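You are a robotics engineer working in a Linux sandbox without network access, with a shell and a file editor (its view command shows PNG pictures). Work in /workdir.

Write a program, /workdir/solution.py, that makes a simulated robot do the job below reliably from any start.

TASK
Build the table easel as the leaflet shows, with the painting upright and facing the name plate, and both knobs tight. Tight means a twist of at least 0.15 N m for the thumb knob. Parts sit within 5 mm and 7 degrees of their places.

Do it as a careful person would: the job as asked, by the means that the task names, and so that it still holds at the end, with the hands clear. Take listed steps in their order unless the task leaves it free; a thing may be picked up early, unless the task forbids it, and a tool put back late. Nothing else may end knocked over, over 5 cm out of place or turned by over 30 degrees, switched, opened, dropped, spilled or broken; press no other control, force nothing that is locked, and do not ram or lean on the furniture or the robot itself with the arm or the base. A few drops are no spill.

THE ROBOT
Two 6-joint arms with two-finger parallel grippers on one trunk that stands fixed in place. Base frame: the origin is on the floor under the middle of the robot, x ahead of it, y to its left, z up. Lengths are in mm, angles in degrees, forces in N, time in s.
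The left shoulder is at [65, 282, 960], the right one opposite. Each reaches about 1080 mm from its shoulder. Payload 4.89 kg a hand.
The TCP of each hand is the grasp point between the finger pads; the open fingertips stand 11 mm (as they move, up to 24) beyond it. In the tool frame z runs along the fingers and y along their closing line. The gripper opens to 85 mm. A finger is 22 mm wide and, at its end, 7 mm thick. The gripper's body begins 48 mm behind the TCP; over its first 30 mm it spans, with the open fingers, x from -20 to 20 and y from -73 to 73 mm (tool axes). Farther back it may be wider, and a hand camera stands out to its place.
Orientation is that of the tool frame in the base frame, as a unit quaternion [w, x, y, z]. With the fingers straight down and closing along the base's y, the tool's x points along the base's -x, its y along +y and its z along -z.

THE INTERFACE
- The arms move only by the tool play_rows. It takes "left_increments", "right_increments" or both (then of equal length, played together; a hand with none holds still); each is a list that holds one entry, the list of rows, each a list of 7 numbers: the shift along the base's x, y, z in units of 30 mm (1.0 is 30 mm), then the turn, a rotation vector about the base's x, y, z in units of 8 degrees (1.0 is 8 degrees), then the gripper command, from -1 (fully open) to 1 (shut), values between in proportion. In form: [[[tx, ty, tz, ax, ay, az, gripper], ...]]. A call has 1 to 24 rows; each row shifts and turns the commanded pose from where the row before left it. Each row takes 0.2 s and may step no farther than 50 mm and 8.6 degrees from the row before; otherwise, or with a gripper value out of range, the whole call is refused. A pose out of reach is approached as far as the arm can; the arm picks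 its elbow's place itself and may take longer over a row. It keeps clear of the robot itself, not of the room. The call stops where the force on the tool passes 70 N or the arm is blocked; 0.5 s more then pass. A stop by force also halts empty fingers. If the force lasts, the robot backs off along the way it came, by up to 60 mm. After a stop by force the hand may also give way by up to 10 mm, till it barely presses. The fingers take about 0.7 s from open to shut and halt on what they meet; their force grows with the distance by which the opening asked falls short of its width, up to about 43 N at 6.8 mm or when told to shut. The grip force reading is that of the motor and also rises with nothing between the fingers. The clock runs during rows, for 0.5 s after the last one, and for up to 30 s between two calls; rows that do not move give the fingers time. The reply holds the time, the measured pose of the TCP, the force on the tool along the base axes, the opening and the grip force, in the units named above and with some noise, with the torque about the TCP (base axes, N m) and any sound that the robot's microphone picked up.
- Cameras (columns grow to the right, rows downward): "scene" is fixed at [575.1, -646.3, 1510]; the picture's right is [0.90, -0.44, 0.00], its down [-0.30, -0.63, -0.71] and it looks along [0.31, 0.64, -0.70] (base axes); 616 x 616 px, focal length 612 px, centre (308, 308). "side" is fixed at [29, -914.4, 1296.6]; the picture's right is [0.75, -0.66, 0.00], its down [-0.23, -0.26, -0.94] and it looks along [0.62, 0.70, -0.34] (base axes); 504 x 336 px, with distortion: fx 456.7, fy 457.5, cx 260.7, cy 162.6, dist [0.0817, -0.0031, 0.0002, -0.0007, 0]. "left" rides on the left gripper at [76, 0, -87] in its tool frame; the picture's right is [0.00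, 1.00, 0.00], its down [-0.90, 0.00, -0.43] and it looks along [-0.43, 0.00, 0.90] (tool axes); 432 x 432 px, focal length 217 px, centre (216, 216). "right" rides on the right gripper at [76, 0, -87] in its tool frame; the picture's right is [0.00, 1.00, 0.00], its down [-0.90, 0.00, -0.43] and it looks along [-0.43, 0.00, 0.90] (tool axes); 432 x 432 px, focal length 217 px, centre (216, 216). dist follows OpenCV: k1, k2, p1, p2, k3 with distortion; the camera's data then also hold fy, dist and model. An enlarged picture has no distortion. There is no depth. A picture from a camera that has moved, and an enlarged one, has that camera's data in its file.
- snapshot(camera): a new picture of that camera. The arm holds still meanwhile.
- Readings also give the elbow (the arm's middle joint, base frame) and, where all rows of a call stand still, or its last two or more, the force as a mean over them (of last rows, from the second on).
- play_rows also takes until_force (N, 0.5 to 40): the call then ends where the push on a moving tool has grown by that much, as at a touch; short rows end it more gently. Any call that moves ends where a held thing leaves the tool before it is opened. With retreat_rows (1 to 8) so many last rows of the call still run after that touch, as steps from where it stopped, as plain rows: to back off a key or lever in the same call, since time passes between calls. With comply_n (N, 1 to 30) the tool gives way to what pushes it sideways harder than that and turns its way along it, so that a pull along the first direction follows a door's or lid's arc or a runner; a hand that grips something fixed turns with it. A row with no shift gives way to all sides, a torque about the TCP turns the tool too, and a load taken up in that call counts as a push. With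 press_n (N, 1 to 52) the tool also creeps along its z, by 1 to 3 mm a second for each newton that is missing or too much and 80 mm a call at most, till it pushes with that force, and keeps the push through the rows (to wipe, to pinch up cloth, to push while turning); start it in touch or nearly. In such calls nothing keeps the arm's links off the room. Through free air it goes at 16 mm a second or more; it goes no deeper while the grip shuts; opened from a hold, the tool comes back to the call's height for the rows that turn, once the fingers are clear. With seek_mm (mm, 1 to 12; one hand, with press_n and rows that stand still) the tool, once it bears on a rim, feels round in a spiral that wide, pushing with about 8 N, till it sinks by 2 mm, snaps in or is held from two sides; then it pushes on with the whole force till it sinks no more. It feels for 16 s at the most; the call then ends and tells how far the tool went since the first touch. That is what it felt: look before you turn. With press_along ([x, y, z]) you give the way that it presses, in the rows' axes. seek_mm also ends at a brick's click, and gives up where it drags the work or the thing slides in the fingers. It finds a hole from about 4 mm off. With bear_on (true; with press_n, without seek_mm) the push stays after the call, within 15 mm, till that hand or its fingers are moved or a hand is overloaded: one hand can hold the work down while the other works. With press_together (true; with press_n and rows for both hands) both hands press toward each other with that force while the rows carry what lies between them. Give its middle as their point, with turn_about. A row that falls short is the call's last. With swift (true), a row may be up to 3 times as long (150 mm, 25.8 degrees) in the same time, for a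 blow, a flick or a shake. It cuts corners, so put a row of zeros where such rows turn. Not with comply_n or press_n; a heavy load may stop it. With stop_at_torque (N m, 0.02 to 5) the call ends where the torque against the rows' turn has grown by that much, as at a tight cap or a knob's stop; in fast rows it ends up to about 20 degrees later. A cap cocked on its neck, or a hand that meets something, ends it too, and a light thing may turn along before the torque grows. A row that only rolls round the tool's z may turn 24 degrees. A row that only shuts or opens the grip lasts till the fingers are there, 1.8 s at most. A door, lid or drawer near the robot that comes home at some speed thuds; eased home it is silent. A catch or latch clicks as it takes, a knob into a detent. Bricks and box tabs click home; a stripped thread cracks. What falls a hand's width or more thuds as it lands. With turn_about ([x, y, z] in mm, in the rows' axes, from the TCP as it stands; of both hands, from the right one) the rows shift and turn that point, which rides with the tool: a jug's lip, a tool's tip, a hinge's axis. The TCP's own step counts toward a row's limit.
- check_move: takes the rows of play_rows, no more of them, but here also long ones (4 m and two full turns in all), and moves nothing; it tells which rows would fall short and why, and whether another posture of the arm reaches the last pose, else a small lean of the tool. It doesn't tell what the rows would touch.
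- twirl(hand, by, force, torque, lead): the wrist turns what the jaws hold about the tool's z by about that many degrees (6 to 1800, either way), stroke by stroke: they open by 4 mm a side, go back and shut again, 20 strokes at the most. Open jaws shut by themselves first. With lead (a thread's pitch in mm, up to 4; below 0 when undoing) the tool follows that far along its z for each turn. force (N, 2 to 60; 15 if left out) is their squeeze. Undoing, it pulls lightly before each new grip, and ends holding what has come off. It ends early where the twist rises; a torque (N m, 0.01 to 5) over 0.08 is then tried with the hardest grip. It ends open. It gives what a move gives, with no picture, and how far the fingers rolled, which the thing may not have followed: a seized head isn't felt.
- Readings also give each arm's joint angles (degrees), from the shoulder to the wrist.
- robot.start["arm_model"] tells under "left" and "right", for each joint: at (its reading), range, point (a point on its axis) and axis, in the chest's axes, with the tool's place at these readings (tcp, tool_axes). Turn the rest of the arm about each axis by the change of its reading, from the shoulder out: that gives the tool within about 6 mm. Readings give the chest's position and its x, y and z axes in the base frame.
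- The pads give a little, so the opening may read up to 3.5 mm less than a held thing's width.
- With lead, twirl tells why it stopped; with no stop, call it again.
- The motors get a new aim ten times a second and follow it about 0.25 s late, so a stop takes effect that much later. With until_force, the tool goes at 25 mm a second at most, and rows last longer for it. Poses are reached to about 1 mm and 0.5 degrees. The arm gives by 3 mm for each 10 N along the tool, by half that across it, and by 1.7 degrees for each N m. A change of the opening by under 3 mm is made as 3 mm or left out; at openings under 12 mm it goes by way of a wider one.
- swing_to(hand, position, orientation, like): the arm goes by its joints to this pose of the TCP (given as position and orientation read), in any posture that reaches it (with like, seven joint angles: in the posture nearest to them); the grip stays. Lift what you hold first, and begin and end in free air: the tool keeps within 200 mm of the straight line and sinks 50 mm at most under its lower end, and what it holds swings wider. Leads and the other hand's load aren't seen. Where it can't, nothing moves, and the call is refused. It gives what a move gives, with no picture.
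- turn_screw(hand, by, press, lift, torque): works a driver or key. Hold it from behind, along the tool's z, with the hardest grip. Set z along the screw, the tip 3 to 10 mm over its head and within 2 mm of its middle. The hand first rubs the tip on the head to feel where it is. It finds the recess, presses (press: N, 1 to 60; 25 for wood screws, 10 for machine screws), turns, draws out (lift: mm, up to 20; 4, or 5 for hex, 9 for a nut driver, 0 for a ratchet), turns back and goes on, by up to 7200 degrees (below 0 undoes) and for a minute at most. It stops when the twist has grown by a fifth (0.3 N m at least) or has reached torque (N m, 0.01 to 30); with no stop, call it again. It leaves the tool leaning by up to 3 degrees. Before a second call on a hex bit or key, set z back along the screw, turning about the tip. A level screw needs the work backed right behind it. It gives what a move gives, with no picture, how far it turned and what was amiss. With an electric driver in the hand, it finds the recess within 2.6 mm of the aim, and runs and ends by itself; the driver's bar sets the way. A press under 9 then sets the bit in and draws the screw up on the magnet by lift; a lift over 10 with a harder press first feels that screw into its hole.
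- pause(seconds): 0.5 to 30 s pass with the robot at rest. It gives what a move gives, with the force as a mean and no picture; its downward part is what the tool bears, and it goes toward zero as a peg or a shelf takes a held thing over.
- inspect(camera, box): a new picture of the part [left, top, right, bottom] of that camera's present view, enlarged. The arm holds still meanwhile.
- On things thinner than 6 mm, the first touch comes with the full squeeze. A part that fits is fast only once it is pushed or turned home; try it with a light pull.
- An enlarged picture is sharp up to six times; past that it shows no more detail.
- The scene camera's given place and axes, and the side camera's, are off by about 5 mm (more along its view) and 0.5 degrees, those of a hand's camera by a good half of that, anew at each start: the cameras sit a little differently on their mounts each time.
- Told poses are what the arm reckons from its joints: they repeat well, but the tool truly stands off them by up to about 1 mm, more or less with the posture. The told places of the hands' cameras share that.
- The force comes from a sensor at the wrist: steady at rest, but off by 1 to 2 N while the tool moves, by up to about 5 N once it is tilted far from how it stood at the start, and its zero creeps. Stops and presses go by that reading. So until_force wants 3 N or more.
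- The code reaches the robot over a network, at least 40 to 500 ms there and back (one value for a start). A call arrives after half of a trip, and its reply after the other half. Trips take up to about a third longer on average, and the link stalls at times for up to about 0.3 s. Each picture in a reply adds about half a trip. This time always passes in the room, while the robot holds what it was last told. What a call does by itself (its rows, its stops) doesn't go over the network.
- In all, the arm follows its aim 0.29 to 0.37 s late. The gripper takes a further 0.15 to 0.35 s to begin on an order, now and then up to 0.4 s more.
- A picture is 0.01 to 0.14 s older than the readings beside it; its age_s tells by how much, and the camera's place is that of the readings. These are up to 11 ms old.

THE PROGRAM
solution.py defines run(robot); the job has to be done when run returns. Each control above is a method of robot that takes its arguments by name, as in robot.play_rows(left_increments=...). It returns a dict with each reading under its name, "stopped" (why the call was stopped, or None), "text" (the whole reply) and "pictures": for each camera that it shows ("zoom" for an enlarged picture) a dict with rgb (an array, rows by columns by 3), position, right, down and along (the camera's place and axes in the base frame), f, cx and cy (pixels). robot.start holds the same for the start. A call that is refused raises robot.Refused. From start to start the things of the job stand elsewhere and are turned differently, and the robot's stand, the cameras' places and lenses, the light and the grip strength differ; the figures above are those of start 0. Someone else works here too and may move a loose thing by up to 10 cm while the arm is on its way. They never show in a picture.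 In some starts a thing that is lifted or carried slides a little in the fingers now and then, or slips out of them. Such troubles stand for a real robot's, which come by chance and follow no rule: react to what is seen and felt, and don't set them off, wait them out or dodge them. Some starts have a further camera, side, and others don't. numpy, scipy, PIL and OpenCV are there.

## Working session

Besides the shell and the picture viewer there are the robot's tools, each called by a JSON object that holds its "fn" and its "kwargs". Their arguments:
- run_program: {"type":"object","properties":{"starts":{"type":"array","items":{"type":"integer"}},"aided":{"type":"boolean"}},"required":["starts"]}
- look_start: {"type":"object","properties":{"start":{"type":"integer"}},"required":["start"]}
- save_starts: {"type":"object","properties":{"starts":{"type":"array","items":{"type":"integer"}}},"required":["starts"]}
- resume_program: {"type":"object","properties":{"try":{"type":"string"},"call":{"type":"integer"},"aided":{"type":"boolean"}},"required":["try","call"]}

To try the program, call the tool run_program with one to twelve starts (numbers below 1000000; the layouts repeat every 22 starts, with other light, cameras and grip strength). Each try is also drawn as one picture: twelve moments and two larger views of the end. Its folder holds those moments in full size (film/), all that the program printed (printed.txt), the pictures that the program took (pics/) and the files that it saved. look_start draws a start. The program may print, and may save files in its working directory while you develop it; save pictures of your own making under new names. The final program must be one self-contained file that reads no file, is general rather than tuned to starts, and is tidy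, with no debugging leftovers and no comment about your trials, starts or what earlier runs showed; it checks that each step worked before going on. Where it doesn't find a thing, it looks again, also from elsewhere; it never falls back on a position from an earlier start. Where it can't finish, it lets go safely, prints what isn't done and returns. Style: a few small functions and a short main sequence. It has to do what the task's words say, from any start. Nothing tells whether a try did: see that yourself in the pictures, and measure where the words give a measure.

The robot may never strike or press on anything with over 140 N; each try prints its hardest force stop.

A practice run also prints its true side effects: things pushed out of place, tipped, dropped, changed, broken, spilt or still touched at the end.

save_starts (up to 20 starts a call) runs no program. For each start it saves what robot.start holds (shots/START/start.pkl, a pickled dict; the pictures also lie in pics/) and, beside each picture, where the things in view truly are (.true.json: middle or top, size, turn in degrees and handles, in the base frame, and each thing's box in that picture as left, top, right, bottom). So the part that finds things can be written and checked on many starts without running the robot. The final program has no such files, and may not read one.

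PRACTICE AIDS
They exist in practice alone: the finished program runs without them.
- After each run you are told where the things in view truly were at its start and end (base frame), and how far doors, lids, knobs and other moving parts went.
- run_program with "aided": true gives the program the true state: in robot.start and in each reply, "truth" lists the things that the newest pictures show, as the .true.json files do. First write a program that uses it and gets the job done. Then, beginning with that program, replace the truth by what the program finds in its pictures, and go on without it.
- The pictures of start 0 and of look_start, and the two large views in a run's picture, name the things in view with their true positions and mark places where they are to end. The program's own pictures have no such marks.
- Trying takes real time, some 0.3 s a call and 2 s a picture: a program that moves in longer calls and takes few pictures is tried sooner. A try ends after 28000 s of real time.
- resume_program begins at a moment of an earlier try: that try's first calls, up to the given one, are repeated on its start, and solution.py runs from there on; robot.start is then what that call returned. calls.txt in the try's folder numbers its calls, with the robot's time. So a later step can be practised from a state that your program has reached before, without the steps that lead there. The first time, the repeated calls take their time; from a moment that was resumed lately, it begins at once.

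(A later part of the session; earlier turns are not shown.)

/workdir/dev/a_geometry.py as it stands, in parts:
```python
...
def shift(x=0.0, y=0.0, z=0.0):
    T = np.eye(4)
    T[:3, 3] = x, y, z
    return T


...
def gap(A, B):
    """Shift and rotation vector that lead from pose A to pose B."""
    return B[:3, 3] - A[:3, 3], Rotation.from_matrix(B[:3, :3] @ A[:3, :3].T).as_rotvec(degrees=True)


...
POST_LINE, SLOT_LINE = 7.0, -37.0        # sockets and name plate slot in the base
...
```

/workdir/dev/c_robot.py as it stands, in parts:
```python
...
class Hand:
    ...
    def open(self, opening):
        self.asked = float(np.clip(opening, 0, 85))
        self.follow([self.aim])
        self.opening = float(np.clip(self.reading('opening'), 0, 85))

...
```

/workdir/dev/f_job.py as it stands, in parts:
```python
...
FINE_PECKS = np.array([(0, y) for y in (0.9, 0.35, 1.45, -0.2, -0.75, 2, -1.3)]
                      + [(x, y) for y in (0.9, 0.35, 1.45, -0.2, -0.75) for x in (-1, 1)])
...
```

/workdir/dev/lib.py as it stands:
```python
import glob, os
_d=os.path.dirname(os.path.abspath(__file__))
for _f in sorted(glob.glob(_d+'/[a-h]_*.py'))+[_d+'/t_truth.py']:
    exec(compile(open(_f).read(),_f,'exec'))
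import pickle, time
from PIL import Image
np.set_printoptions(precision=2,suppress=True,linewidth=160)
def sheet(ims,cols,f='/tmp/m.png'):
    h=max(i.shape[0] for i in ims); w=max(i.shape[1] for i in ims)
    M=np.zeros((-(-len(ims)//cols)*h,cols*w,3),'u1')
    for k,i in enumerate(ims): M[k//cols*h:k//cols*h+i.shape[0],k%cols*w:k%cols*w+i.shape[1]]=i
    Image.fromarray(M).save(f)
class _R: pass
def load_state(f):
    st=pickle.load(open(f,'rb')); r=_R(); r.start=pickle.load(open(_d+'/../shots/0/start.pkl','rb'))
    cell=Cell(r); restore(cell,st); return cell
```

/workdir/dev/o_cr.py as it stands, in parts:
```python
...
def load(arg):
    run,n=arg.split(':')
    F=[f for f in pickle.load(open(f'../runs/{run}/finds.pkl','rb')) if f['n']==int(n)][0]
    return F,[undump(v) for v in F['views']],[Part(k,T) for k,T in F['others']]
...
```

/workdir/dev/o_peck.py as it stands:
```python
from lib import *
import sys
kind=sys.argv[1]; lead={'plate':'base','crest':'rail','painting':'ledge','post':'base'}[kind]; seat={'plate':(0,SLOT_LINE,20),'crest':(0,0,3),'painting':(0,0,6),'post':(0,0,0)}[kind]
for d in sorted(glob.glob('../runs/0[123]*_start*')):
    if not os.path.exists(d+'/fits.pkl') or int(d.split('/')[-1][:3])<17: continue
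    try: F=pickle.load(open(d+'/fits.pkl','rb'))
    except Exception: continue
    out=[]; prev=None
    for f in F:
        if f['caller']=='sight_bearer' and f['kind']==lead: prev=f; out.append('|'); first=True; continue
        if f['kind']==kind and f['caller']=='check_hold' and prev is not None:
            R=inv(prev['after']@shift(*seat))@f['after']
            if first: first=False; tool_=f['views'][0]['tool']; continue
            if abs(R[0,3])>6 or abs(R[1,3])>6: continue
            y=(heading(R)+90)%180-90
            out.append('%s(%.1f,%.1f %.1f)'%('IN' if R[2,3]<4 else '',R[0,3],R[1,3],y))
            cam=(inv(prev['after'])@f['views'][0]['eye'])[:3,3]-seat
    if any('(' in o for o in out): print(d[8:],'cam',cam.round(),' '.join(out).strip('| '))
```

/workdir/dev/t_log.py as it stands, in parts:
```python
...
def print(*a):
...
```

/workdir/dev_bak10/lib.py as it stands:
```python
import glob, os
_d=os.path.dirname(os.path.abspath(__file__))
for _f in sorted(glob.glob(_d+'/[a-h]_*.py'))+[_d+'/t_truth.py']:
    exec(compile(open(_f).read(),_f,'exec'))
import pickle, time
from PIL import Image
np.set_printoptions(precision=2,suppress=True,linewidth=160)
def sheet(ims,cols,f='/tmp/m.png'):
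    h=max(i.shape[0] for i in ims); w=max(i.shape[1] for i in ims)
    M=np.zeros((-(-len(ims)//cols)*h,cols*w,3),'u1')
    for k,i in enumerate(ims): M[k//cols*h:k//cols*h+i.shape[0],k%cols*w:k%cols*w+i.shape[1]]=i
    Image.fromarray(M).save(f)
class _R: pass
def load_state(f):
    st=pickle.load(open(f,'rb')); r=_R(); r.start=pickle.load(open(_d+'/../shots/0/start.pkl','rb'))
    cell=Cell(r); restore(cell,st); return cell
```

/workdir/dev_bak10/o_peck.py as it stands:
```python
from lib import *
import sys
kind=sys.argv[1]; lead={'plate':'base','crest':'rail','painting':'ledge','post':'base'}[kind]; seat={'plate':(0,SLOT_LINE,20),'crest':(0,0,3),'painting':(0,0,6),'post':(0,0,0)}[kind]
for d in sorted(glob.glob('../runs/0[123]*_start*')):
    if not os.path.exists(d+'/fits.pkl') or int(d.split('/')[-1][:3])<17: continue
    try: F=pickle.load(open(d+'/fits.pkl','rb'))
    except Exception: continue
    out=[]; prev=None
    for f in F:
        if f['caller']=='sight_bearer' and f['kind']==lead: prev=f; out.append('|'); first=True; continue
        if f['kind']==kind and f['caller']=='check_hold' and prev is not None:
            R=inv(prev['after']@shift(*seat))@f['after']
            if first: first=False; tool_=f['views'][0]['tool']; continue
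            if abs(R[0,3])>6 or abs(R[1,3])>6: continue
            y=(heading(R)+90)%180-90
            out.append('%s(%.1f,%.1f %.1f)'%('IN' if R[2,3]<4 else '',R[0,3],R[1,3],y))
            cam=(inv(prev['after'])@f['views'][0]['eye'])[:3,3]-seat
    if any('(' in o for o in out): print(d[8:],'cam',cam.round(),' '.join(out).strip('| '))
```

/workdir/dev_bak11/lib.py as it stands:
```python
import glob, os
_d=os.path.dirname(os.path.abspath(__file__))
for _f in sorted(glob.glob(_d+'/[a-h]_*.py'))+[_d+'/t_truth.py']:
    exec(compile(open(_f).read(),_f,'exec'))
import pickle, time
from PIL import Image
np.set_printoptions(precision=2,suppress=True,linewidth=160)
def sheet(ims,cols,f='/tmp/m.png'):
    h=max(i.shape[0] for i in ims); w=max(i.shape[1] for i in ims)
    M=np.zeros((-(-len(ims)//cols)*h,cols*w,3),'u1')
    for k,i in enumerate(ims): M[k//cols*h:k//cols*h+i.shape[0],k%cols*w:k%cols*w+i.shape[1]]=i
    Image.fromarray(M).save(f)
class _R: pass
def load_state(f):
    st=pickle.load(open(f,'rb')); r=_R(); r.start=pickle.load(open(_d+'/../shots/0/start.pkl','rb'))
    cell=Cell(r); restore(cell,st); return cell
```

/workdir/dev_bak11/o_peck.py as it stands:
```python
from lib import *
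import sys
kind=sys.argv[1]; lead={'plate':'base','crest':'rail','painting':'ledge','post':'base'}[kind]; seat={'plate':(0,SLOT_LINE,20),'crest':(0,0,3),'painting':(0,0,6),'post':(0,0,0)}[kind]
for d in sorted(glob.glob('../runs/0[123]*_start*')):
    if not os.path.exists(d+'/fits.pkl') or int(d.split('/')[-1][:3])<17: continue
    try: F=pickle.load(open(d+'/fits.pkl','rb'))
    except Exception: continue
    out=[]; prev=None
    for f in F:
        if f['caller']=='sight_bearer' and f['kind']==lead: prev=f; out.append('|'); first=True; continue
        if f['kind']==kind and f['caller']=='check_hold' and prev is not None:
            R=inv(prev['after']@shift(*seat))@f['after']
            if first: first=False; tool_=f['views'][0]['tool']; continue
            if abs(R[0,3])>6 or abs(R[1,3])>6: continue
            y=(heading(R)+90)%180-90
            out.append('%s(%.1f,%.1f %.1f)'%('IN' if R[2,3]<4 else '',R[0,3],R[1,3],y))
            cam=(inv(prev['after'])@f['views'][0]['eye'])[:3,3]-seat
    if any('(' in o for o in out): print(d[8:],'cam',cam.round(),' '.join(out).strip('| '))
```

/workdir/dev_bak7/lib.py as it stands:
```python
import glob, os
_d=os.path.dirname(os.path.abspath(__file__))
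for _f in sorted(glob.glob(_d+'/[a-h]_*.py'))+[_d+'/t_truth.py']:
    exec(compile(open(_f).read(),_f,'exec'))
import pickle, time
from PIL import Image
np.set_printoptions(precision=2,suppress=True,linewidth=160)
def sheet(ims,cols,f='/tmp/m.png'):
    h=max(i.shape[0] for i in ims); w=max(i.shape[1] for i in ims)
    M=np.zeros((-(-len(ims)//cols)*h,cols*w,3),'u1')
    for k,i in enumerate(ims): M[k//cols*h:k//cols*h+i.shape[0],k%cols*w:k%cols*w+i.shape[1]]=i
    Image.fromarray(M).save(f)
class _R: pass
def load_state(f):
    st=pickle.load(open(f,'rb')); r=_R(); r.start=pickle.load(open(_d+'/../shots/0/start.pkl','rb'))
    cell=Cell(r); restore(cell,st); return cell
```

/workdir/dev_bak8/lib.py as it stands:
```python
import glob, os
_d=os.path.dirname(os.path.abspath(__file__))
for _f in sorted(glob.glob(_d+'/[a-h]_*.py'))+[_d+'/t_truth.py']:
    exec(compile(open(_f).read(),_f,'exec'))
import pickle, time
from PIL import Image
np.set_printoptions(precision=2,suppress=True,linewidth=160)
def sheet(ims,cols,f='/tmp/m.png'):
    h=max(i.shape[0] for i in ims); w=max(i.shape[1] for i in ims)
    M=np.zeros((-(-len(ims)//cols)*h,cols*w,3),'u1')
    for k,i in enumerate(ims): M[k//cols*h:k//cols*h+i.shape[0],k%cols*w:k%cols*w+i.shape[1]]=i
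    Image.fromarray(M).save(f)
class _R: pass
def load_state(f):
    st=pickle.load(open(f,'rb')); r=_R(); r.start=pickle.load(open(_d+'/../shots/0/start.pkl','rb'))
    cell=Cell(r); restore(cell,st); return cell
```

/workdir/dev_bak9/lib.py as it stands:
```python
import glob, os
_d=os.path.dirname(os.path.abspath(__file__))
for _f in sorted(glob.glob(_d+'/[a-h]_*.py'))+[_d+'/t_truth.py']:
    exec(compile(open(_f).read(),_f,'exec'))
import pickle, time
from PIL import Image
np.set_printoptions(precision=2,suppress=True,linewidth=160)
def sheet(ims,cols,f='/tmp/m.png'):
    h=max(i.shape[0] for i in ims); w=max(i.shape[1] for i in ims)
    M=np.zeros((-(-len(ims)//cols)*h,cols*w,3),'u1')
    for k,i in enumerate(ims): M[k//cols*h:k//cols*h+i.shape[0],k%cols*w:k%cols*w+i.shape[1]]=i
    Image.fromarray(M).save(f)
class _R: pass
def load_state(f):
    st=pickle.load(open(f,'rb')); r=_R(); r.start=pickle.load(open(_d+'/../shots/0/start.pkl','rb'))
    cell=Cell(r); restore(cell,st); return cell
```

```bash
cd /workdir/dev && sed -i 's/>17: continue/>17: continue/; s#0\[123\]\*_start\*#037_start*#' o_peck.py && python o_peck.py plate | cut -c1-1500; cat ../brief.sh
```

```text
037_start162 cam [  -1. -106.   84.] (-1.1,1.2 0.2) (-1.8,1.4 0.2) (-0.9,2.0 0.2) (-1.5,0.8 0.2) (-0.7,0.3 0.2) | (-1.4,1.1 0.0) (-1.2,1.4 0.1) (-1.5,2.3 0.4) (-1.7,0.5 0.4) (-0.8,-0.3 0.4) (-0.6,2.5 0.4) (-0.7,0.2 0.4) (-2.2,1.6 0.4) (-0.3,1.5 0.4) (-2.0,0.9 0.4) IN(0.2,0.9 0.4)
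037_start163 cam [   3. -108.   84.] (-1.8,-0.2 0.3) (-2.4,-0.7 0.3) (-1.6,0.1 0.3) (-1.8,-1.6 0.2) (-2.0,-1.8 0.1) | (-2.5,-0.7 0.1) (-2.0,-0.9 0.1) (-2.0,0.3 0.0) (-2.3,-1.4 -0.0) (-2.1,-1.8 -0.0) (-1.7,1.0 -0.0) (-2.2,-2.5 -0.0) (-2.9,-1.1 -0.1) (-1.0,-0.9 -0.1) (-2.8,-1.1 -0.2) (-1.0,-1.3 -0.1) | (-2.3,-0.2 0.3) (-2.5,-1.4 0.3) (-2.1,-0.2 0.3) (-2.1,-1.9 0.4) (-2.2,-1.5 0.4) (-2.1,0.6 0.3) (-2.5,-2.6 0.3) (-3.4,-0.9 0.3) (-1.6,-0.9 0.3) (-3.0,-1.0 0.2) (-1.5,-1.5 0.3) (-3.3,-0.1 0.3) (-1.5,0.1 0.2) (-3.4,-1.8 0.3) (-1.5,-1.6 0.3) (-2.5,-1.9 0.4) (-1.6,-1.9 0.4) | (1.4,0.3 0.1) (1.5,0.1 0.0) (1.4,0.6 0.1) (1.6,-1.3 0.1) (2.3,-1.4 0.1) | (1.7,0.0 0.1) (1.6,-0.7 0.1) (1.2,0.1 0.1) (1.5,-1.1 0.2) (1.4,-1.8 0.2) (1.5,0.9 0.2) (2.1,-1.9 0.2) (1.0,0.3 0.2) (2.7,-0.3 0.2) (0.8,-0.6 0.2) (3.1,-0.7 0.2) | (1.8,-0.5 -0.1) (1.7,-0.6 -0.1) (1.4,0.8 -0.1) (1.9,-1.1 -0.0) (1.8,-2.0 -0.0) (1.2,0.4 -0.0) (1.9,-2.3 0.0) (0.3,-0.1 0.0) (2.6,0.0 -0.0) (0.5,-0.6 -0.0) (2.5,-1.1 -0.0) (0.8,0.6 0.0) (2.6,-0.0 0.0) (0.4,-1.1 0.0) (2.0,-1.2 0.0) (1.1,-1.8 -0.0) (2.6,-1.0 0.0) | (2.3,0.2 0.1) (1.6,-0.4 -0.0) (1.8,0.5 -0.1) (1.9,-0.8 -0.1) (2.1,-1.4 -0.1) | (1.7,-0.0 -0.2) (2.1,-0.5 -0.2) (1.8,0.7 -0.1) (2.0,-1.1 -0.1) (2.1,-1.4 -0.1) (1.5,1.1 -0.1) (2.1,-1.6 -0.1) IN(1.0,0.3 -0.0)
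037_start164 cam [  2.   4. 152.] (1.9,1.6 0.4) (2.2,0.9 0.3) (1.9,2.6 -0.3) (1.7,1.1 -0.0) (2.0,0.1 -0.3) | (1.8,1.8 -0.3) (1.0,1.6 -0.4) (1.4,1.9 -0.4) (1.7,0.7 -0.1) (1.2,0.3 -0.1) (0.9,2.1 -0.1) (1.3,0.6 -0.2) (0.1,1.3 -0.3) (2.3,1.8 -0.2) (-0.7,0.9 -0.2) (2.4,1.3 -0.2) | (1.0,1.2 -0.2) (0.9,1.2 -0.2) (1.2,1.5 -0.2) (1.9,0.9 -0.1) (1.3,0.6 -0.0) (1.2,2.4 -0.3) (-4.1,-2.6 -0.4) (0.4,1.5 -0.3) (-3.0,0.2 -0.3) (-4.1,-0.8 -0.3) (1.8,0.9 -0.1) (0.7,1.5 -0.1) (2.6,1.3 -0.1) (-4.4,-1.9 -0.2) (2.4,0.3 -0.2) (-4.3,-0.2 0.1) (1.5,0.1 -0.0) | (0.9,2.6 0.3) (1.7,-0.8 0.4) (1.8,5.0 0.2) (1.1,1.5 0.2) (1.1,-2.3 0.4) | (0.9,0.5 -0.1) (1.0,0.1 -0.4) (0.3,-1.0 -0.4) (0.5,-1.4 -0.5) (0.2,0.9 -0.5) | (0.5,-0.4 0.6) (0.7,-4.2 0.4) (0.2,-0.6 -0.1) (0.5,-4.9 -0.1) (0.9,-0.8 -0.2) (0.3,-0.9 -0.2) (0.3,-4.6 -0.3) (-4.9,-2.9 0.2) (-0.2,-2.1 -0.0) (0.7,-0.6 -0.0) | (0.7,-2.4 0.4) IN(0.4,0.2 -0.1) | (1.4,1.0 -0.3) (1.4,0.6 -0.2) (1.5,-1.1 -0.6) (1.9,2.2 -0.6) (1.3,-2.3 -0.4) | (1.4,-0.3 -0.5) (1.2,-1.0 -0.4) (0.9,-0.5 -0.5) (1.1,-1.1 -0.5) (0.8,0.1 -0.5) (1.6,0.5 -0.7) (2.4,0.5 -0.6)
037_start165 cam [  -0. -103.   98.] (0.9,1.5 -0.1) (1.7,0.7 0.2) (1.2,2.3 -0.1) (2.3,0.6 0.3) (1.6,-0.1 0.5) | (0.8,1.9 -0.0) (1.7,0.9 0.0) (1.0,1.9 -0.2) (2.3,0.1 0.3) (1.8,0.1 0.7) (1.0,2.4 -0.1) (1.0,-0.8 -0.2) (1.2,0.9 0.7) (2.6,1.9 0.0) IN(0.5,1.0 0.1)
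037_start166 cam [   0. -107.   82.] (-0.4,1.4 0.4) IN(0.1,0.8 0.5)
037_start167 cam [   1. -111.   90.] IN(-0.5,0.8 0.4)
037_start168 cam [  -0. -107.   81.] (-0.6,1.9 0.0) (-1.2,1.3 -0.0) (-0.6,1.6 -0.0) (-1.1,0.9 -0.1) (-0.7,0.4 -0.1) | IN(-0.4,1.3 -0.1)
037_start169 cam [   2. -106.   80.] (0.5,1.8 -0.1) (0.8,1.4 -0.1) (0.9,2.8 -0.0) (0.7,1.5 0.0) IN(0.9,0.4 0.1)
037_start170 cam [  -2. -108.   85.] (-0.5,0.7 0.0) (-0.6,1.4 0.0) (-0.5,2.2 0.0) (-0.9,0.6 -0.0) (-0.7,0.3 0.1) | (-0.5,1.3 0.0) (-0.3,1.6 0.1) (-0.7,2.4 0.1) IN(-0.2,0.4 0.1)
037_start171 cam [   1. -106.   92.] (-0.6,2.8 0.6) (-0.4,1.4 0.5) (-0.9,3.0 0.6) (-0.5,1.3 0.5) IN(-0.1,0.8 0.4)
037_start172 cam [  -1. -107.   81.] (0.8,1.5 0.0) (0.9,1.3 0.0) (0.8,1.6 0.0) IN(0.7,0.9 -0.0)
037_start173 cam [  -3. -110.   86.] (-0.9,-0.9 0.1) (-1.1,-1.1 0.1) (-0.2,-0.3 0.1) (-1.1,-1.3 0.1) (-1.0,-1.9 0.2) | (-0.7,-1.0 0.1) (-0.7,-1.1 0.0) (-0.6,-0.0 0.1) (-0.7,-1.6 0.0) (-0.4,-2.6 0.1) IN(-0.6,0.2 0.1)
#!/bin/bash
# brief.sh RUN from-pattern to-pattern
sed -n "/$2/,/${3:-ZZZZ}/p" /workdir/runs/$1/log.txt | grep -v -e "off aim" -e "force on the tool changed" -e "== state lost" | sed 's/np.float64//g; s/  */ /g; s/moved \(\[[^]]*\]\) \[[^]]*\]/mv \1/; s/.size.: \[[^]]*\], //' | awk '/peck/{printf "%s%s", (p?" ":"  pecks "), $NF; p=1; next} {if(p)print ""; p=0; print}' | cut -c1-150
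```

```bash
cd /workdir && awk '/== state crest/{p=1} p' runs/037_start164/log.txt | grep -v "off aim" | cut -c1-190 | awk 'NR<=12 || /Trying|pick|sight|relocate|find#|TILT|heard|left the/' | head -90
```

```text
== state crest call 447 t 1394.2 real 42
  pick plate right lean 23 w 70 cost 2.2 at [ 855.02 -263.59  747.93] -81
    fit#96 [450] t=1403 locate plate q=0.87 moved [ 0.88  0.73 -0.15] [-0.    0.18 -0.04] err [ 0.75  0.15 -0.23] yaw -80.6/-80.0 z[748.0, 782.0]
    fit#97 [452] t=1406 take plate q=0.95 moved [ 0.41 -0.03  0.05] [-0.11  0.32  0.07] err [ 1.26  0.15 -0.18] yaw -80.5/-80.0 z[748.0, 782.0]
    fit#98 [460] t=1422 sight_bearer base q=0.76 moved [-2.2 -0.1 -0.1] [-0.04  0.13 -0.02] err [-1.99 -0.31 -0.1 ] yaw 175.9/176.0 z[740.0, 770.0]
    fit#99 [461] t=1422 check_hold plate q=0.94 moved [-0.23 -0.05 -0.04] [-0.01  0.22  0.11] err [-1.86 -1.56 -0.46] yaw 175.7/176.0 z[793.0, 827.0]
      [465] stop: stopped in row 5 (right hand): the force on the tool changed by as muc F [-0.5, 0.1, 0.5] M [0.03, -0.11, 0.02] op 70.5
   peck above seat 8.7
    fit#100 [466] t=1430 check_hold plate q=0.87 moved [-0.52 -1.59  0.16] [-4.04  1.31  0.51] err [-1.9  -2.02  0.29] yaw 176.2/176.0 z[769.0, 805.0]
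   shortfall 11.3
      [469] stop: stopped in row 4 (right hand): the force on the tool changed by as muc F [-0.6, 0.1, 1.0] M [0.06, -0.11, 0.03] op 70.8
   peck above seat 8.7
    fit#105 [486] t=1458 sight_bearer base q=0.75 moved [ 0.28 -0.39 -0.32] [-0.22  0.2  -0.11] err [-1.69 -0.65 -0.32] yaw 175.8/176.0 z[740.0, 770.0]
    fit#118 [536] t=1528 sight_bearer base q=0.74 moved [ 0.02 -0.25 -0.36] [-0.22  0.13  0.02] err [-1.68 -0.9  -0.36] yaw 175.8/176.0 z[740.0, 770.0]
Trying again: the plate does not go in.
   TILTED {'name': 'stamped name plate', 'centre': [865.0, -261.0, 761.0], 'size': [70.0, 6.0, 34.0], 'yaw': -82.0, 'tilt': 90, 'foot_top_z': [758.0, 764.0]}
  find#150 [672] far plate at [ 856. -263.] -> tilt 90 q 0.66 err [-2.8 -0.4  1.4] true ([865.0, -261.0, 761.0], 90, 758.0) cpu 13
  find#151 [681] near plate at [ 865. -261.] -> tilt 90 q 0.47 err [-0.5 -0.1  1.4] true ([865.0, -261.0, 761.0], 90, 758.0) cpu 21
  relocate plate tilt 90 -> (90, array([ 708., -302.,  743.])) cpu 1
  pick plate right lean 0 w 70 cost 14.4 at [ 847.7  -263.58  762.37] -82
  find#155 [706] near plate at [ 722. -288.] -> tilt 90 q 0.38 err [-1.2  0.6  0.1] true ([719.0, -291.0, 743.0], 90, 740.0) cpu 21
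  pick plate right lean 60 w 70 cost 21.5 at [ 705.76 -302.33  743.1 ] -45
    fit#158 [718] t=1918 sight_bearer base q=0.79 moved [-1.66 -0.27  0.28] [-0.38  0.07  0.01] err [-2.13 -0.73  0.28] yaw 175.9/176.0 z[740.0, 770.0]
      [741] stop: stopped in row 7 (right hand): the held thing left the tool; the comma F [-0.4, -0.2, 0.7] M [0.14, -0.09, 0.03] op 59.1
Trying again: the plate slipped in the fingers.
   TILTED {'name': 'stamped name plate', 'centre': [722.0, 74.0, 743.0], 'size': [70.0, 6.0, 34.0], 'yaw': 159.0, 'tilt': 90, 'foot_top_z': [740.0, 746.0]}
  find#166 [769] far plate at [719.   2.] -> tilt 77 q 0.68 err [-0.1 -0.2  3.8] true ([722.0, 74.0, 743.0], 90, 740.0) cpu 13
  find#167 [777] near plate at [721.  71.] -> tilt 90 q 0.73 err [-0.5 -0.1  0.1] true ([722.0, 74.0, 743.0], 90, 740.0) cpu 17
  relocate plate tilt 90 -> (90, array([677., 130., 743.])) cpu 1
  pick plate left lean 0 w 34 cost 14.6 at [727.68  89.72 743.1 ] 159
      [786] stop: stopped in row 11 (left hand): the held thing left the tool; the comma F [-0.9, 1.0, -1.0] M [-0.12, -0.1, -0.01] op 0.0
Trying again: the plate slipped in the fingers.
   TILTED {'name': 'stamped name plate', 'centre': [676.0, 121.0, 743.0], 'size': [70.0, 6.0, 34.0], 'yaw': 104.0, 'tilt': 90, 'foot_top_z': [740.0, 746.0]}
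  find#171 [816] far plate at [661. 130.] -> tilt 90 q 0.74 err [-0.5 -0.1  0.1] true ([676.0, 121.0, 743.0], 90, 740.0) cpu 12
  find#172 [825] near plate at [673. 120.] -> tilt 90 q 0.37 err [-0.4 -0.1  0.1] true ([676.0, 121.0, 743.0], 90, 740.0) cpu 15
  pick plate right lean 60 w 70 cost 21.5 at [692.14 124.97 743.1 ] 104
    fit#175 [838] t=2217 sight_bearer base q=0.84 moved [-1.26  1.58 -0.37] [-0.05 -0.06  0.03] err [-1.29  1.11 -0.37] yaw 175.9/176.0 z[740.0, 770.0]
    fit#182 [865] t=2253 sight_bearer base q=0.78 moved [ 0.2  -0.02 -0.3 ] [0.05 0.05 0.02] err [-1.06  1.07 -0.3 ] yaw 175.9/176.0 z[740.0, 770.0]
      [913] heard: ['heard: thud, thud']
    fit#195 [915] t=2324 sight_bearer base q=0.63 moved [-0.73 -2.84 -0.12] [ 0.   -0.02 -0.58] err [-1.81 -1.76 -0.12] yaw 175.3/176.0 z[740.0, 770.0]
  find#200 [940] near plate at [718.  -1.] -> tilt 90 q 0.85 err [-0.1 -0.6  0.1] true ([728.0, 50.0, 743.0], 90, 740.0) cpu 20
Trying again: the plate is not in its seat.
   TILTED {'name': 'sun crest', 'centre': [722.0, -25.0, 797.0], 'size': [50.0, 13.0, 61.0], 'yaw': -35.0, 'tilt': 121, 'foot_top_z': [760.0, 835.0]}
   TILTED {'name': 'stamped name plate', 'centre': [728.0, 50.0, 743.0], 'size': [70.0, 6.0, 34.0], 'yaw': 169.0, 'tilt': 90, 'foot_top_z': [740.0, 746.0]}
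  find#202 [969] far plate at [728.  49.] -> tilt 90 q 0.77 err [ 0.2 -0.6  0.1] true ([728.0, 50.0, 743.0], 90, 740.0) cpu 13
  find#203 [979] near plate at [727.  47.] -> tilt 90 q 0.87 err [-0.1 -0.7  0.1] true ([728.0, 50.0, 743.0], 90, 740.0) cpu 19
  relocate plate tilt 90 -> (90, array([677., 130., 743.])) cpu 1
  pick plate left lean 15 w 70 cost 15.7 at [731.08  65.98 743.1 ] 169
  find#207 [1002] near plate at [657. 130.] -> tilt 90 q 0.76 err [ 0.1 -0.6  0.1] true ([660.0, 130.0, 743.0], 90, 740.0) cpu 20
  pick plate right lean 60 w 70 cost 21.5 at [677.05 129.34 743.1 ] 90
    fit#210 [1015] t=2608 sight_bearer base q=0.78 moved [-1.26  1.03 -0.49] [ 0.03 -0.09  0.06] err [-1.14  1.4  -0.49] yaw 174.3/174.0 z[740.0, 770.0]
    fit#217 [1041] t=2642 sight_bearer base q=0.83 moved [ 0.54  0.38 -0.4 ] [ 0.2   0.   -0.06] err [-0.58  1.73 -0.4 ] yaw 174.2/174.0 z[740.0, 770.0]
Trying again: the plate is not in its seat.
   TILTED {'name': 'sun crest', 'centre': [723.0, -20.0, 782.0], 'size': [50.0, 13.0, 61.0], 'yaw': 56.0, 'tilt': 91, 'foot_top_z': [775.0, 789.0]}
   TILTED {'name': 'stamped name plate', 'centre': [722.0, -14.0, 773.0], 'size': [70.0, 6.0, 34.0], 'yaw': 174.0, 'tilt': 90, 'foot_top_z': [770.0, 776.0]}
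  find#229 [1105] far plate at [723. -12.] -> tilt 103 q 0.56 err [-1.1  0.6  3.2] true ([722.0, -14.0, 773.0], 90, 770.0) cpu 13
  find#230 [1114] near plate at [721. -11.] -> None true ([722.0, -14.0, 773.0], 90, 770.0) cpu 23
  find#231 [1114] far plate at [723. -12.] -> None true ([722.0, -14.0, 773.0], 90, 770.0) cpu 43
  find#232 [1123] far plate at [ 855. -264.] -> tilt 20 q 0.36 err [ 131.4 -249.5   -8.4] true ([722.0, -14.0, 773.0], 90, 770.0) cpu 12
  find#233 [1131] near plate at [ 852. -263.] -> None true ([722.0, -14.0, 773.0], 90, 770.0) cpu 29
  find#234 [1131] far plate at [ 855. -264.] -> tilt 180 q 0.50 err [ 257.3 -290.5    9.3] true ([722.0, -14.0, 773.0], 90, 770.0) cpu 52
  find#235 [1139] near plate at [ 979. -305.] -> None true ([722.0, -14.0, 773.0], 90, 770.0) cpu 17
  find#236 [1139] far plate at [ 855. -264.] -> None true ([722.0, -14.0, 773.0], 90, 770.0) cpu 70
  find#237 [1149] far plate at [ 723. -192.] -> tilt 29 q 0.53 err [ 131.6 -244.   -11. ] true ([722.0, -14.0, 773.0], 90, 770.0) cpu 11
  find#238 [1157] near plate at [ 852. -258.] -> None true ([722.0, -14.0, 773.0], 90, 770.0) cpu 29
  find#239 [1157] far plate at [ 723. -192.] -> None true ([722.0, -14.0, 773.0], 90, 770.0) cpu 51
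  find#240 [1166] far plate at [723. 168.] -> tilt 147 q 0.66 err [125.1 287.4 -16.9] true ([722.0, -14.0, 773.0], 90, 770.0) cpu 12
  find#241 [1175] near plate at [849. 274.] -> None true ([722.0, -14.0, 773.0], 90, 770.0) cpu 26
  find#242 [1175] far plate at [723. 168.] -> tilt 0 q 0.38 err [ -4.5 158.9  -6.3] true ([722.0, -14.0, 773.0], 90, 770.0) cpu 48
  find#243 [1185] near plate at [718. 145.] -> None true ([722.0, -14.0, 773.0], 90, 770.0) cpu 18
  find#244 [1185] far plate at [723. 168.] -> None true ([722.0, -14.0, 773.0], 90, 770.0) cpu 67
  find#245 [1195] far plate at [903. -12.] -> tilt 34 q 0.45 err [266.7 -51.1 -14.7] true ([722.0, -14.0, 773.0], 90, 770.0) cpu 12
  find#246 [1205] near plate at [987. -65.] -> tilt 37 q 0.22 err [274.8 -56.4 -16.9] true ([722.0, -14.0, 773.0], 90, 770.0) cpu 7
  relocate plate tilt 37 -> slide cpu 0
Trying again: the plate is out of reach.
   TILTED {'name': 'sun crest', 'centre': [723.0, -20.0, 782.0], 'size': [50.0, 13.0, 61.0], 'yaw': 56.0, 'tilt': 91, 'foot_top_z': [775.0, 789.0]}
   TILTED {'name': 'stamped name plate', 'centre': [722.0, -14.0, 773.0], 'size': [70.0, 6.0, 34.0], 'yaw': 174.0, 'tilt': 90, 'foot_top_z': [770.0, 776.0]}
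  find#248 [1235] far plate at [970. -70.] -> tilt 17 q 0.49 err [ 128.1 -250.7   -0.6] true ([722.0, -14.0, 773.0], 90, 770.0) cpu 8
  find#249 [1244] near plate at [ 849. -265.] -> None true ([722.0, -14.0, 773.0], 90, 770.0) cpu 28
  find#250 [1244] far plate at [970. -70.] -> tilt 147 q 0.47 err [272.8 -80.4 -16.9] true ([722.0, -14.0, 773.0], 90, 770.0) cpu 44
  find#251 [1254] near plate at [996. -94.] -> None true ([722.0, -14.0, 773.0], 90, 770.0) cpu 23
  find#252 [1254] far plate at [970. -70.] -> None true ([722.0, -14.0, 773.0], 90, 770.0) cpu 68
  find#253 [1263] far plate at [ 855. -264.] -> tilt 180 q 0.48 err [ 257.8 -277.3    9. ] true ([722.0, -14.0, 773.0], 90, 770.0) cpu 19
  find#254 [1271] near plate at [ 980. -291.] -> None true ([722.0, -14.0, 773.0], 90, 770.0) cpu 17
  find#255 [1271] far plate at [ 855. -264.] -> None true ([722.0, -14.0, 773.0], 90, 770.0) cpu 37
  find#256 [1282] far plate at [ 970. -250.] -> tilt 16 q 0.50 err [ 133.  -246.9  -12.4] true ([722.0, -14.0, 773.0], 90, 770.0) cpu 10
  find#257 [1290] near plate at [ 854. -261.] -> None true ([722.0, -14.0, 773.0], 90, 770.0) cpu 28
  find#258 [1290] far plate at [ 970. -250.] -> tilt 34 q 0.59 err [ 263.  -104.7   -6.2] true ([722.0, -14.0, 773.0], 90, 770.0) cpu 47
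  find#259 [1301] near plate at [ 983. -118.] -> None true ([722.0, -14.0, 773.0], 90, 770.0) cpu 13
  find#260 [1301] far plate at [ 970. -250.] -> None true ([722.0, -14.0, 773.0], 90, 770.0) cpu 60
```

```bash
cd /workdir && awk '/== state crest/{p=1} p' runs/037_start163/log.txt | cut -c1-170 | sed 's/stopped in row/row/; s/the force on the tool changed by as muc/force/' | head -60; grep -h "row" runs/037_start163/calls.txt | head -3; grep -h -o "stop: .*F \[" runs/037_start16[23]/log.txt | sed 's/[0-9]\+/N/g' | sort | uniq -c
```

```text
== state crest call 375 t 1068.4 real 35
  pick plate right lean 15 w 70 cost 1.5 at [ 806.46 -263.01  748.43] -86
      [377] off aim [-0.2  -0.12 -0.19] [-0.25  0.14  0.33] rest 2 {} F [-1.7, 0.2, 0.5]
    fit#88 [378] t=1076 locate plate q=0.80 moved [ 0.64 -0.36 -0.2 ] [-0.01  0.07 -0.07] err [0.09 0.66 0.24] yaw -86.2/-86.0 z[748.0, 782.0]
      [379] off aim [ 0.23 -0.2   0.01] [-0.24  0.08  0.4 ] rest 2 {} F [-1.4, 0.6, 1.1]
    fit#89 [380] t=1079 take plate q=0.97 moved [ 0.62 -0.25 -0.26] [0.05 0.02 0.01] err [ 0.71  0.39 -0.03] yaw -86.2/-86.0 z[748.0, 782.0]
      [381] off aim [-0.6   0.01  0.47] [-0.29  0.06  0.39] rest 1 {} F [-1.3, 0.6, 1.1]
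      [382] off aim [-0.5  -0.08 -0.03] [-0.29  0.06  0.39] rest 1 {'until_force': 8} F [-1.6, 0.8, 0.9]
      [386] off aim [ 0.26 -0.01  0.1 ] [0.42 0.04 0.38] rest 2 {} F [0.7, 0.3, -0.1]
    fit#90 [388] t=1096 sight_bearer base q=0.75 moved [ 3.17 -0.52  0.33] [-0.09  0.16 -0.71] err [ 1.5  -1.05  0.33] yaw 122.2/122.0 z[740.0, 770.0]
    fit#91 [389] t=1096 check_hold plate q=0.95 moved [-0.07 -0.04 -0.07] [-0.24 -0.11 -0.18] err [ 1.06 -1.15 -0.23] yaw 123.0/123.0 z[831.0, 865.0]
      [392] off aim [0.29 0.2  0.13] [ 0.27 -0.    0.35] rest 2 {} F [0.7, 0.6, -0.1]
      [393] stop: row 4 (right hand): force F [0.8, 0.7, 1.7] M [-0.14, 0.09, 0.04] op 69.8
   peck above seat 9.7
    fit#92 [394] t=1104 check_hold plate q=0.96 moved [ 0. -0.  0.] [-0.02 -0.01 -0.  ] err [ 1.03 -1.73  0.04] yaw 122.6/123.0 z[770.0, 804.0]
   shortfall 10.0
      [396] off aim [ 0.58 -0.34 -0.64] [0.15 0.15 0.35] rest 2 {} F [0.7, 0.6, -0.3]
      [397] stop: row 4 (right hand): force F [1.3, 1.0, 1.2] M [-0.15, 0.1, 0.03] op 69.8
   peck above seat 9.9
    fit#93 [398] t=1109 check_hold plate q=0.97 moved [ 0.   -0.01 -0.  ] [ 0.    0.   -0.02] err [ 0.71 -1.98  0.15] yaw 122.5/123.0 z[770.0, 804.0]
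   shortfall 10.1
      [401] stop: row 4 (right hand): force F [0.4, 0.7, 0.8] M [-0.07, 0.03, 0.03] op 69.8
   peck above seat 9.6
    fit#94 [402] t=1114 check_hold plate q=0.96 moved [-0.01  0.   -0.  ] [-0.   -0.    0.02] err [ 0.69 -1.68  0.  ] yaw 122.5/122.0 z[770.0, 804.0]
   shortfall 9.8
      [404] off aim [-0.04 -0.01 -0.14] [ 0.45 -0.13  0.2 ] rest 2 {} F [1.0, 0.7, -0.2]
      [405] stop: row 4 (right hand): force F [0.1, 0.5, 1.0] M [-0.06, -0.01, 0.02] op 69.8
      [405] off aim [ 0.36  0.3  -0.  ] [ 0.15 -0.33  0.25] rest 0 {'until_force': 8} F [0.1, 0.5, 1.0]
   peck above seat 9.5
    fit#95 [406] t=1119 check_hold plate q=0.97 moved [ 0. -0.  0.] [ 0.    0.   -0.01] err [ 1.07 -1.07  0.17] yaw 122.4/122.0 z[770.0, 804.0]
   shortfall 10.1
      [409] stop: row 4 (right hand): force F [0.5, 0.4, 1.6] M [-0.17, 0.04, 0.0] op 69.8
   peck above seat 9.8
    fit#96 [410] t=1124 check_hold plate q=0.97 moved [ 0.01 -0.02 -0.  ] [-0.01 -0.   -0.02] err [ 1.47 -1.15  0.1 ] yaw 122.4/122.0 z[770.0, 804.0]
   shortfall 10.1
    fit#97 [414] t=1128 sight_bearer base q=0.78 moved [-0.13  0.05  0.35] [-0.08  0.38 -0.01] err [ 1.43 -1.    0.35] yaw 122.2/122.0 z[740.0, 770.0]
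    fit#98 [415] t=1128 check_hold plate q=0.98 moved [-0.02  0.02 -0.  ] [0.07 0.04 0.  ] err [ 1.38 -1.26 -0.37] yaw 122.4/122.0 z[832.0, 866.0]
      [419] stop: row 4 (right hand): force F [0.8, 0.7, 2.0] M [-0.11, 0.06, 0.01] op 69.8
   peck above seat 9.7
    fit#99 [420] t=1136 check_hold plate q=0.97 moved [ 0.   -0.01 -0.  ] [-0.02 -0.02 -0.02] err [ 0.73 -2.03  0.23] yaw 122.3/122.0 z[770.0, 804.0]
   shortfall 10.3
      [423] stop: row 4 (right hand): force F [0.8, 1.0, 0.9] M [-0.1, 0.07, 0.02] op 69.8
   peck above seat 9.6
    fit#100 [424] t=1141 check_hold plate q=0.96 moved [-0. -0. -0.] [ 0. -0.  0.] err [ 0.7  -1.43  0.04] yaw 122.3/122.0 z[770.0, 804.0]
   shortfall 10.0
      [427] stop: row 4 (right hand): force F [0.7, 0.8, 0.7] M [-0.1, 0.03, 0.03] op 69.8
   peck above seat 9.8
    fit#101 [428] t=1145 check_hold plate q=0.97 moved [ 0.01 -0.01  0.  ] [-0.01 -0.01 -0.02] err [ 0.59 -1.07 -0.01] yaw 122.3/122.0 z[770.0, 804.0]
   shortfall 9.9
      [431] stop: row 4 (right hand): force F [1.0, 1.6, 1.3] M [-0.14, 0.1, 0.04] op 69.8
   peck above seat 9.7
    fit#102 [432] t=1150 check_hold plate q=0.96 moved [ 0.01  0.04 -0.01] [ 0.08 -0.04 -0.02] err [ 1.21 -1.55 -0.24] yaw 122.2/122.0 z[770.0, 804.0]
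   shortfall 9.7
      [435] stop: row 4 (right hand): force F [0.6, 0.9, 1.9] M [-0.15, 0.03, 0.02] op 69.8
   peck above seat 9.9
    fit#103 [436] t=1155 check_hold plate q=0.97 moved [-0.  0. -0.] [ 0.01  0.01 -0.01] err [ 1.61 -2.09  0.16] yaw 122.2/122.0 z[770.0, 804.0]
   shortfall 10.3
      [439] stop: row 3 (right hand): force F [1.1, 0.6, 1.3] M [-0.11, 0.06, 0.0] op 69.8
   peck above seat 9.9
    fit#104 [440] t=1160 check_hold plate q=0.97 moved [-0.  0. -0.] [ 0.02  0.01 -0.02] err [ 1.03 -1.27  0.09] yaw 122.2/122.0 z[770.0, 804.0]
1 2.8 s play_rows
2 5.6 s play_rows
4 8.3 s play_rows
      7 stop: stopped in row N (left hand): the force on the tool changed by as muc F [
     56 stop: stopped in row N (left hand): the force on the tool changed by as much F [
      1 stop: stopped in row N (right hand): the force on the tool changed by as mu F [
     68 stop: stopped in row N (right hand): the force on the tool changed by as muc F [
      4 stop: the twist at the wrist rose to the torque asked for F [
```

```bash
cd /workdir/dev && cat > o_aim.py <<'E'
from lib import *
import sys
for run in sys.argv[1:]:
    d='../runs/'+run
    F=pickle.load(open(d+'/fits.pkl','rb'))
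    prev=None; k=0
    for f in F:
        if f['caller']=='sight_bearer' and f['kind']=='base': prev=f; k=-1; continue
        if f['kind']=='plate' and f['caller']=='check_hold' and prev is not None:
            B=prev['after']@shift(0,SLOT_LINE,20); T=f['views'][0]['tool']
            if 0<=k<5: print(run,f['n'],'want',0.9*FINE_PECKS[k],'before',(inv(B)@f['before'])[:3,3],'after',(inv(B)@f['after'])[:3,3],gap(B,f['after'])[1],'tool',T[:3,3],'hold',(inv(T)@f['after'])[:3,3])
            k+=1
E
python o_aim.py 037_start163 | head -22; python o_aim.py 037_start173 037_start171 037_start162; grep -o "stop: .*" ../runs/037_start163/log.txt | head -0; cat ../runs/037_start163/calls.txt | sed -n 385,400p
```

```text
037_start163 92 want [0.   0.81] before [-1.8  -0.2   9.83] after [-1.8  -0.2   9.84] [0.19 0.04 0.31] tool [781.35 -18.49 801.88] hold [ 5.92 -0.   31.4 ]
037_start163 93 want [0.   0.32] before [-2.36 -0.65  9.94] after [-2.37 -0.65  9.94] [0.22 0.03 0.28] tool [782.02 -18.74 801.98] hold [ 5.93  0.   31.39]
037_start163 94 want [0.  1.3] before [-1.63  0.05  9.8 ] after [-1.62  0.06  9.8 ] [ 0.08 -0.04  0.25] tool [780.99 -18.42 801.85] hold [ 5.91 -0.01 31.4 ]
037_start163 95 want [ 0.   -0.18] before [-1.83 -1.57  9.97] after [-1.83 -1.57  9.97] [ 0.37 -0.41  0.15] tool [782.28 -17.88 802.03] hold [ 5.93 -0.01 31.4 ]
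037_start163 96 want [ 0.   -0.68] before [-2.01 -1.77  9.9 ] after [-2.04 -1.76  9.9 ] [0.4  0.03 0.13] tool [782.77 -17.96 801.96] hold [ 5.96  0.02 31.41]
037_start163 99 want [0.   0.81] before [-2.46 -0.66 10.13] after [-2.46 -0.66 10.13] [ 0.27 -0.23  0.09] tool [782.04 -18.79 802.08] hold [ 5.93 -0.   31.4 ]
037_start163 100 want [0.   0.32] before [-1.98 -0.95  9.94] after [-1.98 -0.94  9.94] [ 0.15 -0.3   0.06] tool [781.99 -18.17 801.88] hold [ 5.93 -0.01 31.4 ]
037_start163 101 want [0.  1.3] before [-1.94  0.33  9.87] after [-1.95  0.33  9.88] [ 0.1  -0.35  0.04] tool [780.84 -18.81 801.84] hold [ 5.95  0.01 31.4 ]
037_start163 102 want [ 0.   -0.18] before [-2.37 -1.34  9.67] after [-2.34 -1.37  9.66] [ 0.27 -0.44 -0.02] tool [782.48 -18.3  801.62] hold [ 5.98 -0.02 31.4 ]
037_start163 103 want [ 0.   -0.68] before [-2.08 -1.8  10.07] after [-2.08 -1.8  10.07] [ 0.25  0.14 -0.02] tool [783.01 -17.85 801.99] hold [ 5.92 -0.02 31.39]
037_start163 112 want [0.   0.81] before [-2.26 -0.25  9.51] after [-2.27 -0.25  9.51] [ 0.35 -0.29  0.3 ] tool [781.94 -18.84 801.86] hold [ 5.99 -0.04 31.4 ]
037_start163 113 want [0.   0.32] before [-2.47 -1.36  9.57] after [-2.47 -1.36  9.57] [ 0.38 -0.31  0.29] tool [782.97 -18.42 801.92] hold [ 6.   -0.04 31.4 ]
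037_start163 114 want [0.  1.3] before [-2.06 -0.18  9.47] after [-2.05 -0.17  9.47] [ 0.4  -0.3   0.26] tool [781.75 -18.71 801.83] hold [ 6.   -0.04 31.4 ]
037_start163 115 want [ 0.   -0.18] before [-1.97 -1.77  9.55] after [-2.1  -1.91  9.76] [ 0.12 -0.02  0.37] tool [783.04 -17.81 801.84] hold [ 6.09  0.09 31.09]
037_start163 116 want [ 0.   -0.68] before [-2.27 -1.49  9.44] after [-2.19 -1.5   9.46] [ 0.39 -0.54  0.38] tool [782.74 -18.22 801.74] hold [ 6.    0.01 31.3 ]
037_start163 141 want [0.   0.81] before [ 1.43  0.36 10.15] after [ 1.44  0.32 10.19] [-0.19 -0.04  0.07] tool [777.86 -13.   802.21] hold [ 9.67 -0.07 30.88]
037_start163 142 want [0.   0.32] before [ 1.52  0.02 10.03] after [1.48 0.07 9.98] [-0.11 -0.09  0.04] tool [778.08 -12.79 802.06] hold [ 9.62 -0.03 30.95]
037_start163 143 want [0.  1.3] before [1.38 0.59 9.83] after [1.38 0.6  9.82] [0.02 0.05 0.08] tool [777.77 -13.22 801.9 ] hold [ 9.58 -0.03 30.98]
037_start163 144 want [ 0.   -0.18] before [ 1.63 -1.27 10.22] after [ 1.63 -1.26 10.21] [ 0.06 -0.57  0.07] tool [778.88 -12.03 802.31] hold [ 9.66 -0.04 30.95]
037_start163 145 want [ 0.   -0.68] before [ 2.31 -1.45 10.02] after [ 2.28 -1.42 10.  ] [ 0.1  -0.08  0.08] tool [778.96 -11.39 802.09] hold [ 9.62 -0.01 30.98]
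037_start163 148 want [0.   0.81] before [1.74 0.02 9.99] after [1.72 0.04 9.97] [ 0.24 -0.05  0.1 ] tool [777.96 -12.76 802.05] hold [ 9.6  -0.04 30.97]
037_start163 149 want [0.   0.32] before [ 1.6  -0.7  10.09] after [ 1.61 -0.69 10.08] [ 0.24 -0.67  0.13] tool [778.31 -12.47 802.19] hold [ 9.66 -0.04 30.94]
037_start173 89 want [0.   0.81] before [-0.81 -0.84 10.26] after [-0.93 -0.9  10.31] [ 0.24 -0.22  0.07] tool [ 715.08 -102.65  801.45] hold [ 8.78 -0.17 30.51]
037_start173 90 want [0.   0.32] before [-1.1  -1.09  9.93] after [-1.06 -1.1   9.93] [-0.38  0.09  0.1 ] tool [ 715.06 -102.61  801.15] hold [ 8.74 -0.21 30.58]
037_start173 91 want [0.  1.3] before [-0.13 -0.25 10.09] after [-0.19 -0.33 10.15] [-0.01 -0.29  0.13] tool [ 715.83 -102.02  801.29] hold [ 8.79 -0.15 30.5 ]
037_start173 92 want [ 0.   -0.18] before [-1.15 -1.33  9.87] after [-1.09 -1.33  9.87] [-0.04  0.    0.14] tool [ 714.96 -103.06  801.06] hold [ 8.73 -0.22 30.57]
037_start173 93 want [ 0.   -0.68] before [-0.94 -1.82 10.17] after [-1.03 -1.9  10.24] [-0.32 -0.25  0.19] tool [ 714.9  -103.32  801.38] hold [ 8.8  -0.13 30.47]
037_start173 96 want [0.   0.81] before [-0.61 -0.92  9.97] after [-0.67 -0.98 10.02] [-0.22 -0.27  0.06] tool [ 715.69 -102.39  801.33] hold [ 8.78 -0.17 30.49]
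037_start173 97 want [0.   0.32] before [-0.78 -1.12  9.95] after [-0.74 -1.13  9.96] [-0.29 -0.32  0.02] tool [ 715.54 -102.59  801.34] hold [ 8.76 -0.2  30.57]
037_start173 98 want [0.  1.3] before [-0.54  0.04  9.89] after [-0.6  -0.05  9.95] [-0.09 -0.3   0.05] tool [ 715.84 -101.48  801.26] hold [ 8.78 -0.14 30.48]
037_start173 99 want [ 0.   -0.18] before [-0.77 -1.63  9.94] after [-0.72 -1.63  9.94] [-0.28 -0.31  0.03] tool [ 715.52 -103.1   801.32] hold [ 8.75 -0.19 30.58]
037_start173 100 want [ 0.   -0.68] before [-0.36 -2.54  9.73] after [-0.42 -2.61  9.81] [-0.17 -0.28  0.08] tool [ 715.81 -104.01  801.11] hold [ 8.8  -0.13 30.47]
037_start171 89 want [0.   0.81] before [-0.58  2.49  9.5 ] after [-0.58  2.78  9.52] [0.05 0.47 0.55] tool [671.86  61.87 806.57] hold [11.86 -0.07 35.54]
037_start171 90 want [0.   0.32] before [-0.38  1.41  9.4 ] after [-0.4   1.41  9.4 ] [-0.04  0.56  0.54] tool [670.72  62.6  806.44] hold [11.86 -0.05 35.53]
037_start171 91 want [0.  1.3] before [-0.87  2.63  9.39] after [-0.87  3.    9.4 ] [0.01 0.5  0.57] tool [672.22  62.02 806.47] hold [11.85 -0.06 35.56]
037_start171 92 want [ 0.   -0.18] before [-0.49  1.28  9.27] after [-0.49  1.28  9.27] [-0.05  0.53  0.45] tool [670.64  62.75 806.32] hold [11.84 -0.06 35.55]
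037_start171 93 want [ 0.   -0.68] before [-0.08  0.78 -0.33] after [-0.09  0.78 -0.33] [0.02 0.45 0.39] tool [669.91  62.71 796.76] hold [11.81 -0.04 35.6 ]
037_start162 87 want [0.   0.81] before [-1.14  1.25 10.23] after [-1.11  1.21 10.26] [0.19 0.58 0.17] tool [667.4   -3.35 802.19] hold [ 9.92 -0.07 30.56]
037_start162 88 want [0.   0.32] before [-1.81  1.35 10.18] after [-1.81  1.37 10.16] [-0.1  -0.32  0.17] tool [667.42  -2.65 802.  ] hold [ 9.93 -0.06 30.5 ]
037_start162 89 want [0.  1.3] before [-0.94  2.02 10.04] after [-0.94  2.05 10.02] [ 0.09 -0.11  0.18] tool [667.68  -3.81 801.92] hold [ 9.94 -0.05 30.55]
037_start162 90 want [ 0.   -0.18] before [-1.49  0.77 10.04] after [-1.49  0.76 10.05] [-0.15 -0.31  0.17] tool [666.77  -2.69 801.88] hold [ 9.87 -0.06 30.51]
037_start162 91 want [ 0.   -0.68] before [-0.65  0.33  9.99] after [-0.65  0.34  9.99] [-0.1  -0.27  0.17] tool [666.03  -3.3  801.85] hold [ 9.7  -0.06 30.61]
037_start162 94 want [0.   0.81] before [-1.4   1.06 10.31] after [-1.43  1.11 10.28] [0.04 0.59 0.03] tool [667.06  -3.4  802.01] hold [ 9.92 -0.08 30.52]
037_start162 95 want [0.   0.32] before [-1.18  1.36 10.27] after [-1.19  1.37 10.25] [0.02 0.03 0.06] tool [666.93  -3.75 801.93] hold [ 9.92 -0.07 30.49]
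037_start162 96 want [0.  1.3] before [-1.5   2.27 10.26] after [-1.5   2.26 10.27] [0.13 0.19 0.41] tool [667.94  -3.9  801.96] hold [ 9.96 -0.07 30.48]
037_start162 97 want [ 0.   -0.18] before [-1.71  0.55 10.33] after [-1.66  0.49 10.38] [-0.13 -0.42  0.42] tool [666.15  -2.87 802.04] hold [ 9.73 -0.12 30.55]
037_start162 98 want [ 0.   -0.68] before [-0.75 -0.35 10.44] after [-0.78 -0.32 10.4 ] [-0.03  0.03  0.42] tool [665.23  -3.4  802.1 ] hold [ 9.74 -0.09 30.57]
385 1093.6 s play_rows
386 1096.5 s play_rows
387 1096.6 s inspect
388 1096.8 s inspect
389 1097.7 s inspect
390 1100.2 s play_rows
391 1101.5 s play_rows
392 1102.9 s play_rows
393 1104.4 s play_rows
394 1104.6 s inspect
395 1106.3 s play_rows
396 1107.8 s play_rows
397 1109.3 s play_rows
398 1109.4 s inspect
399 1111.2 s play_rows
400 1112.6 s play_rows
```

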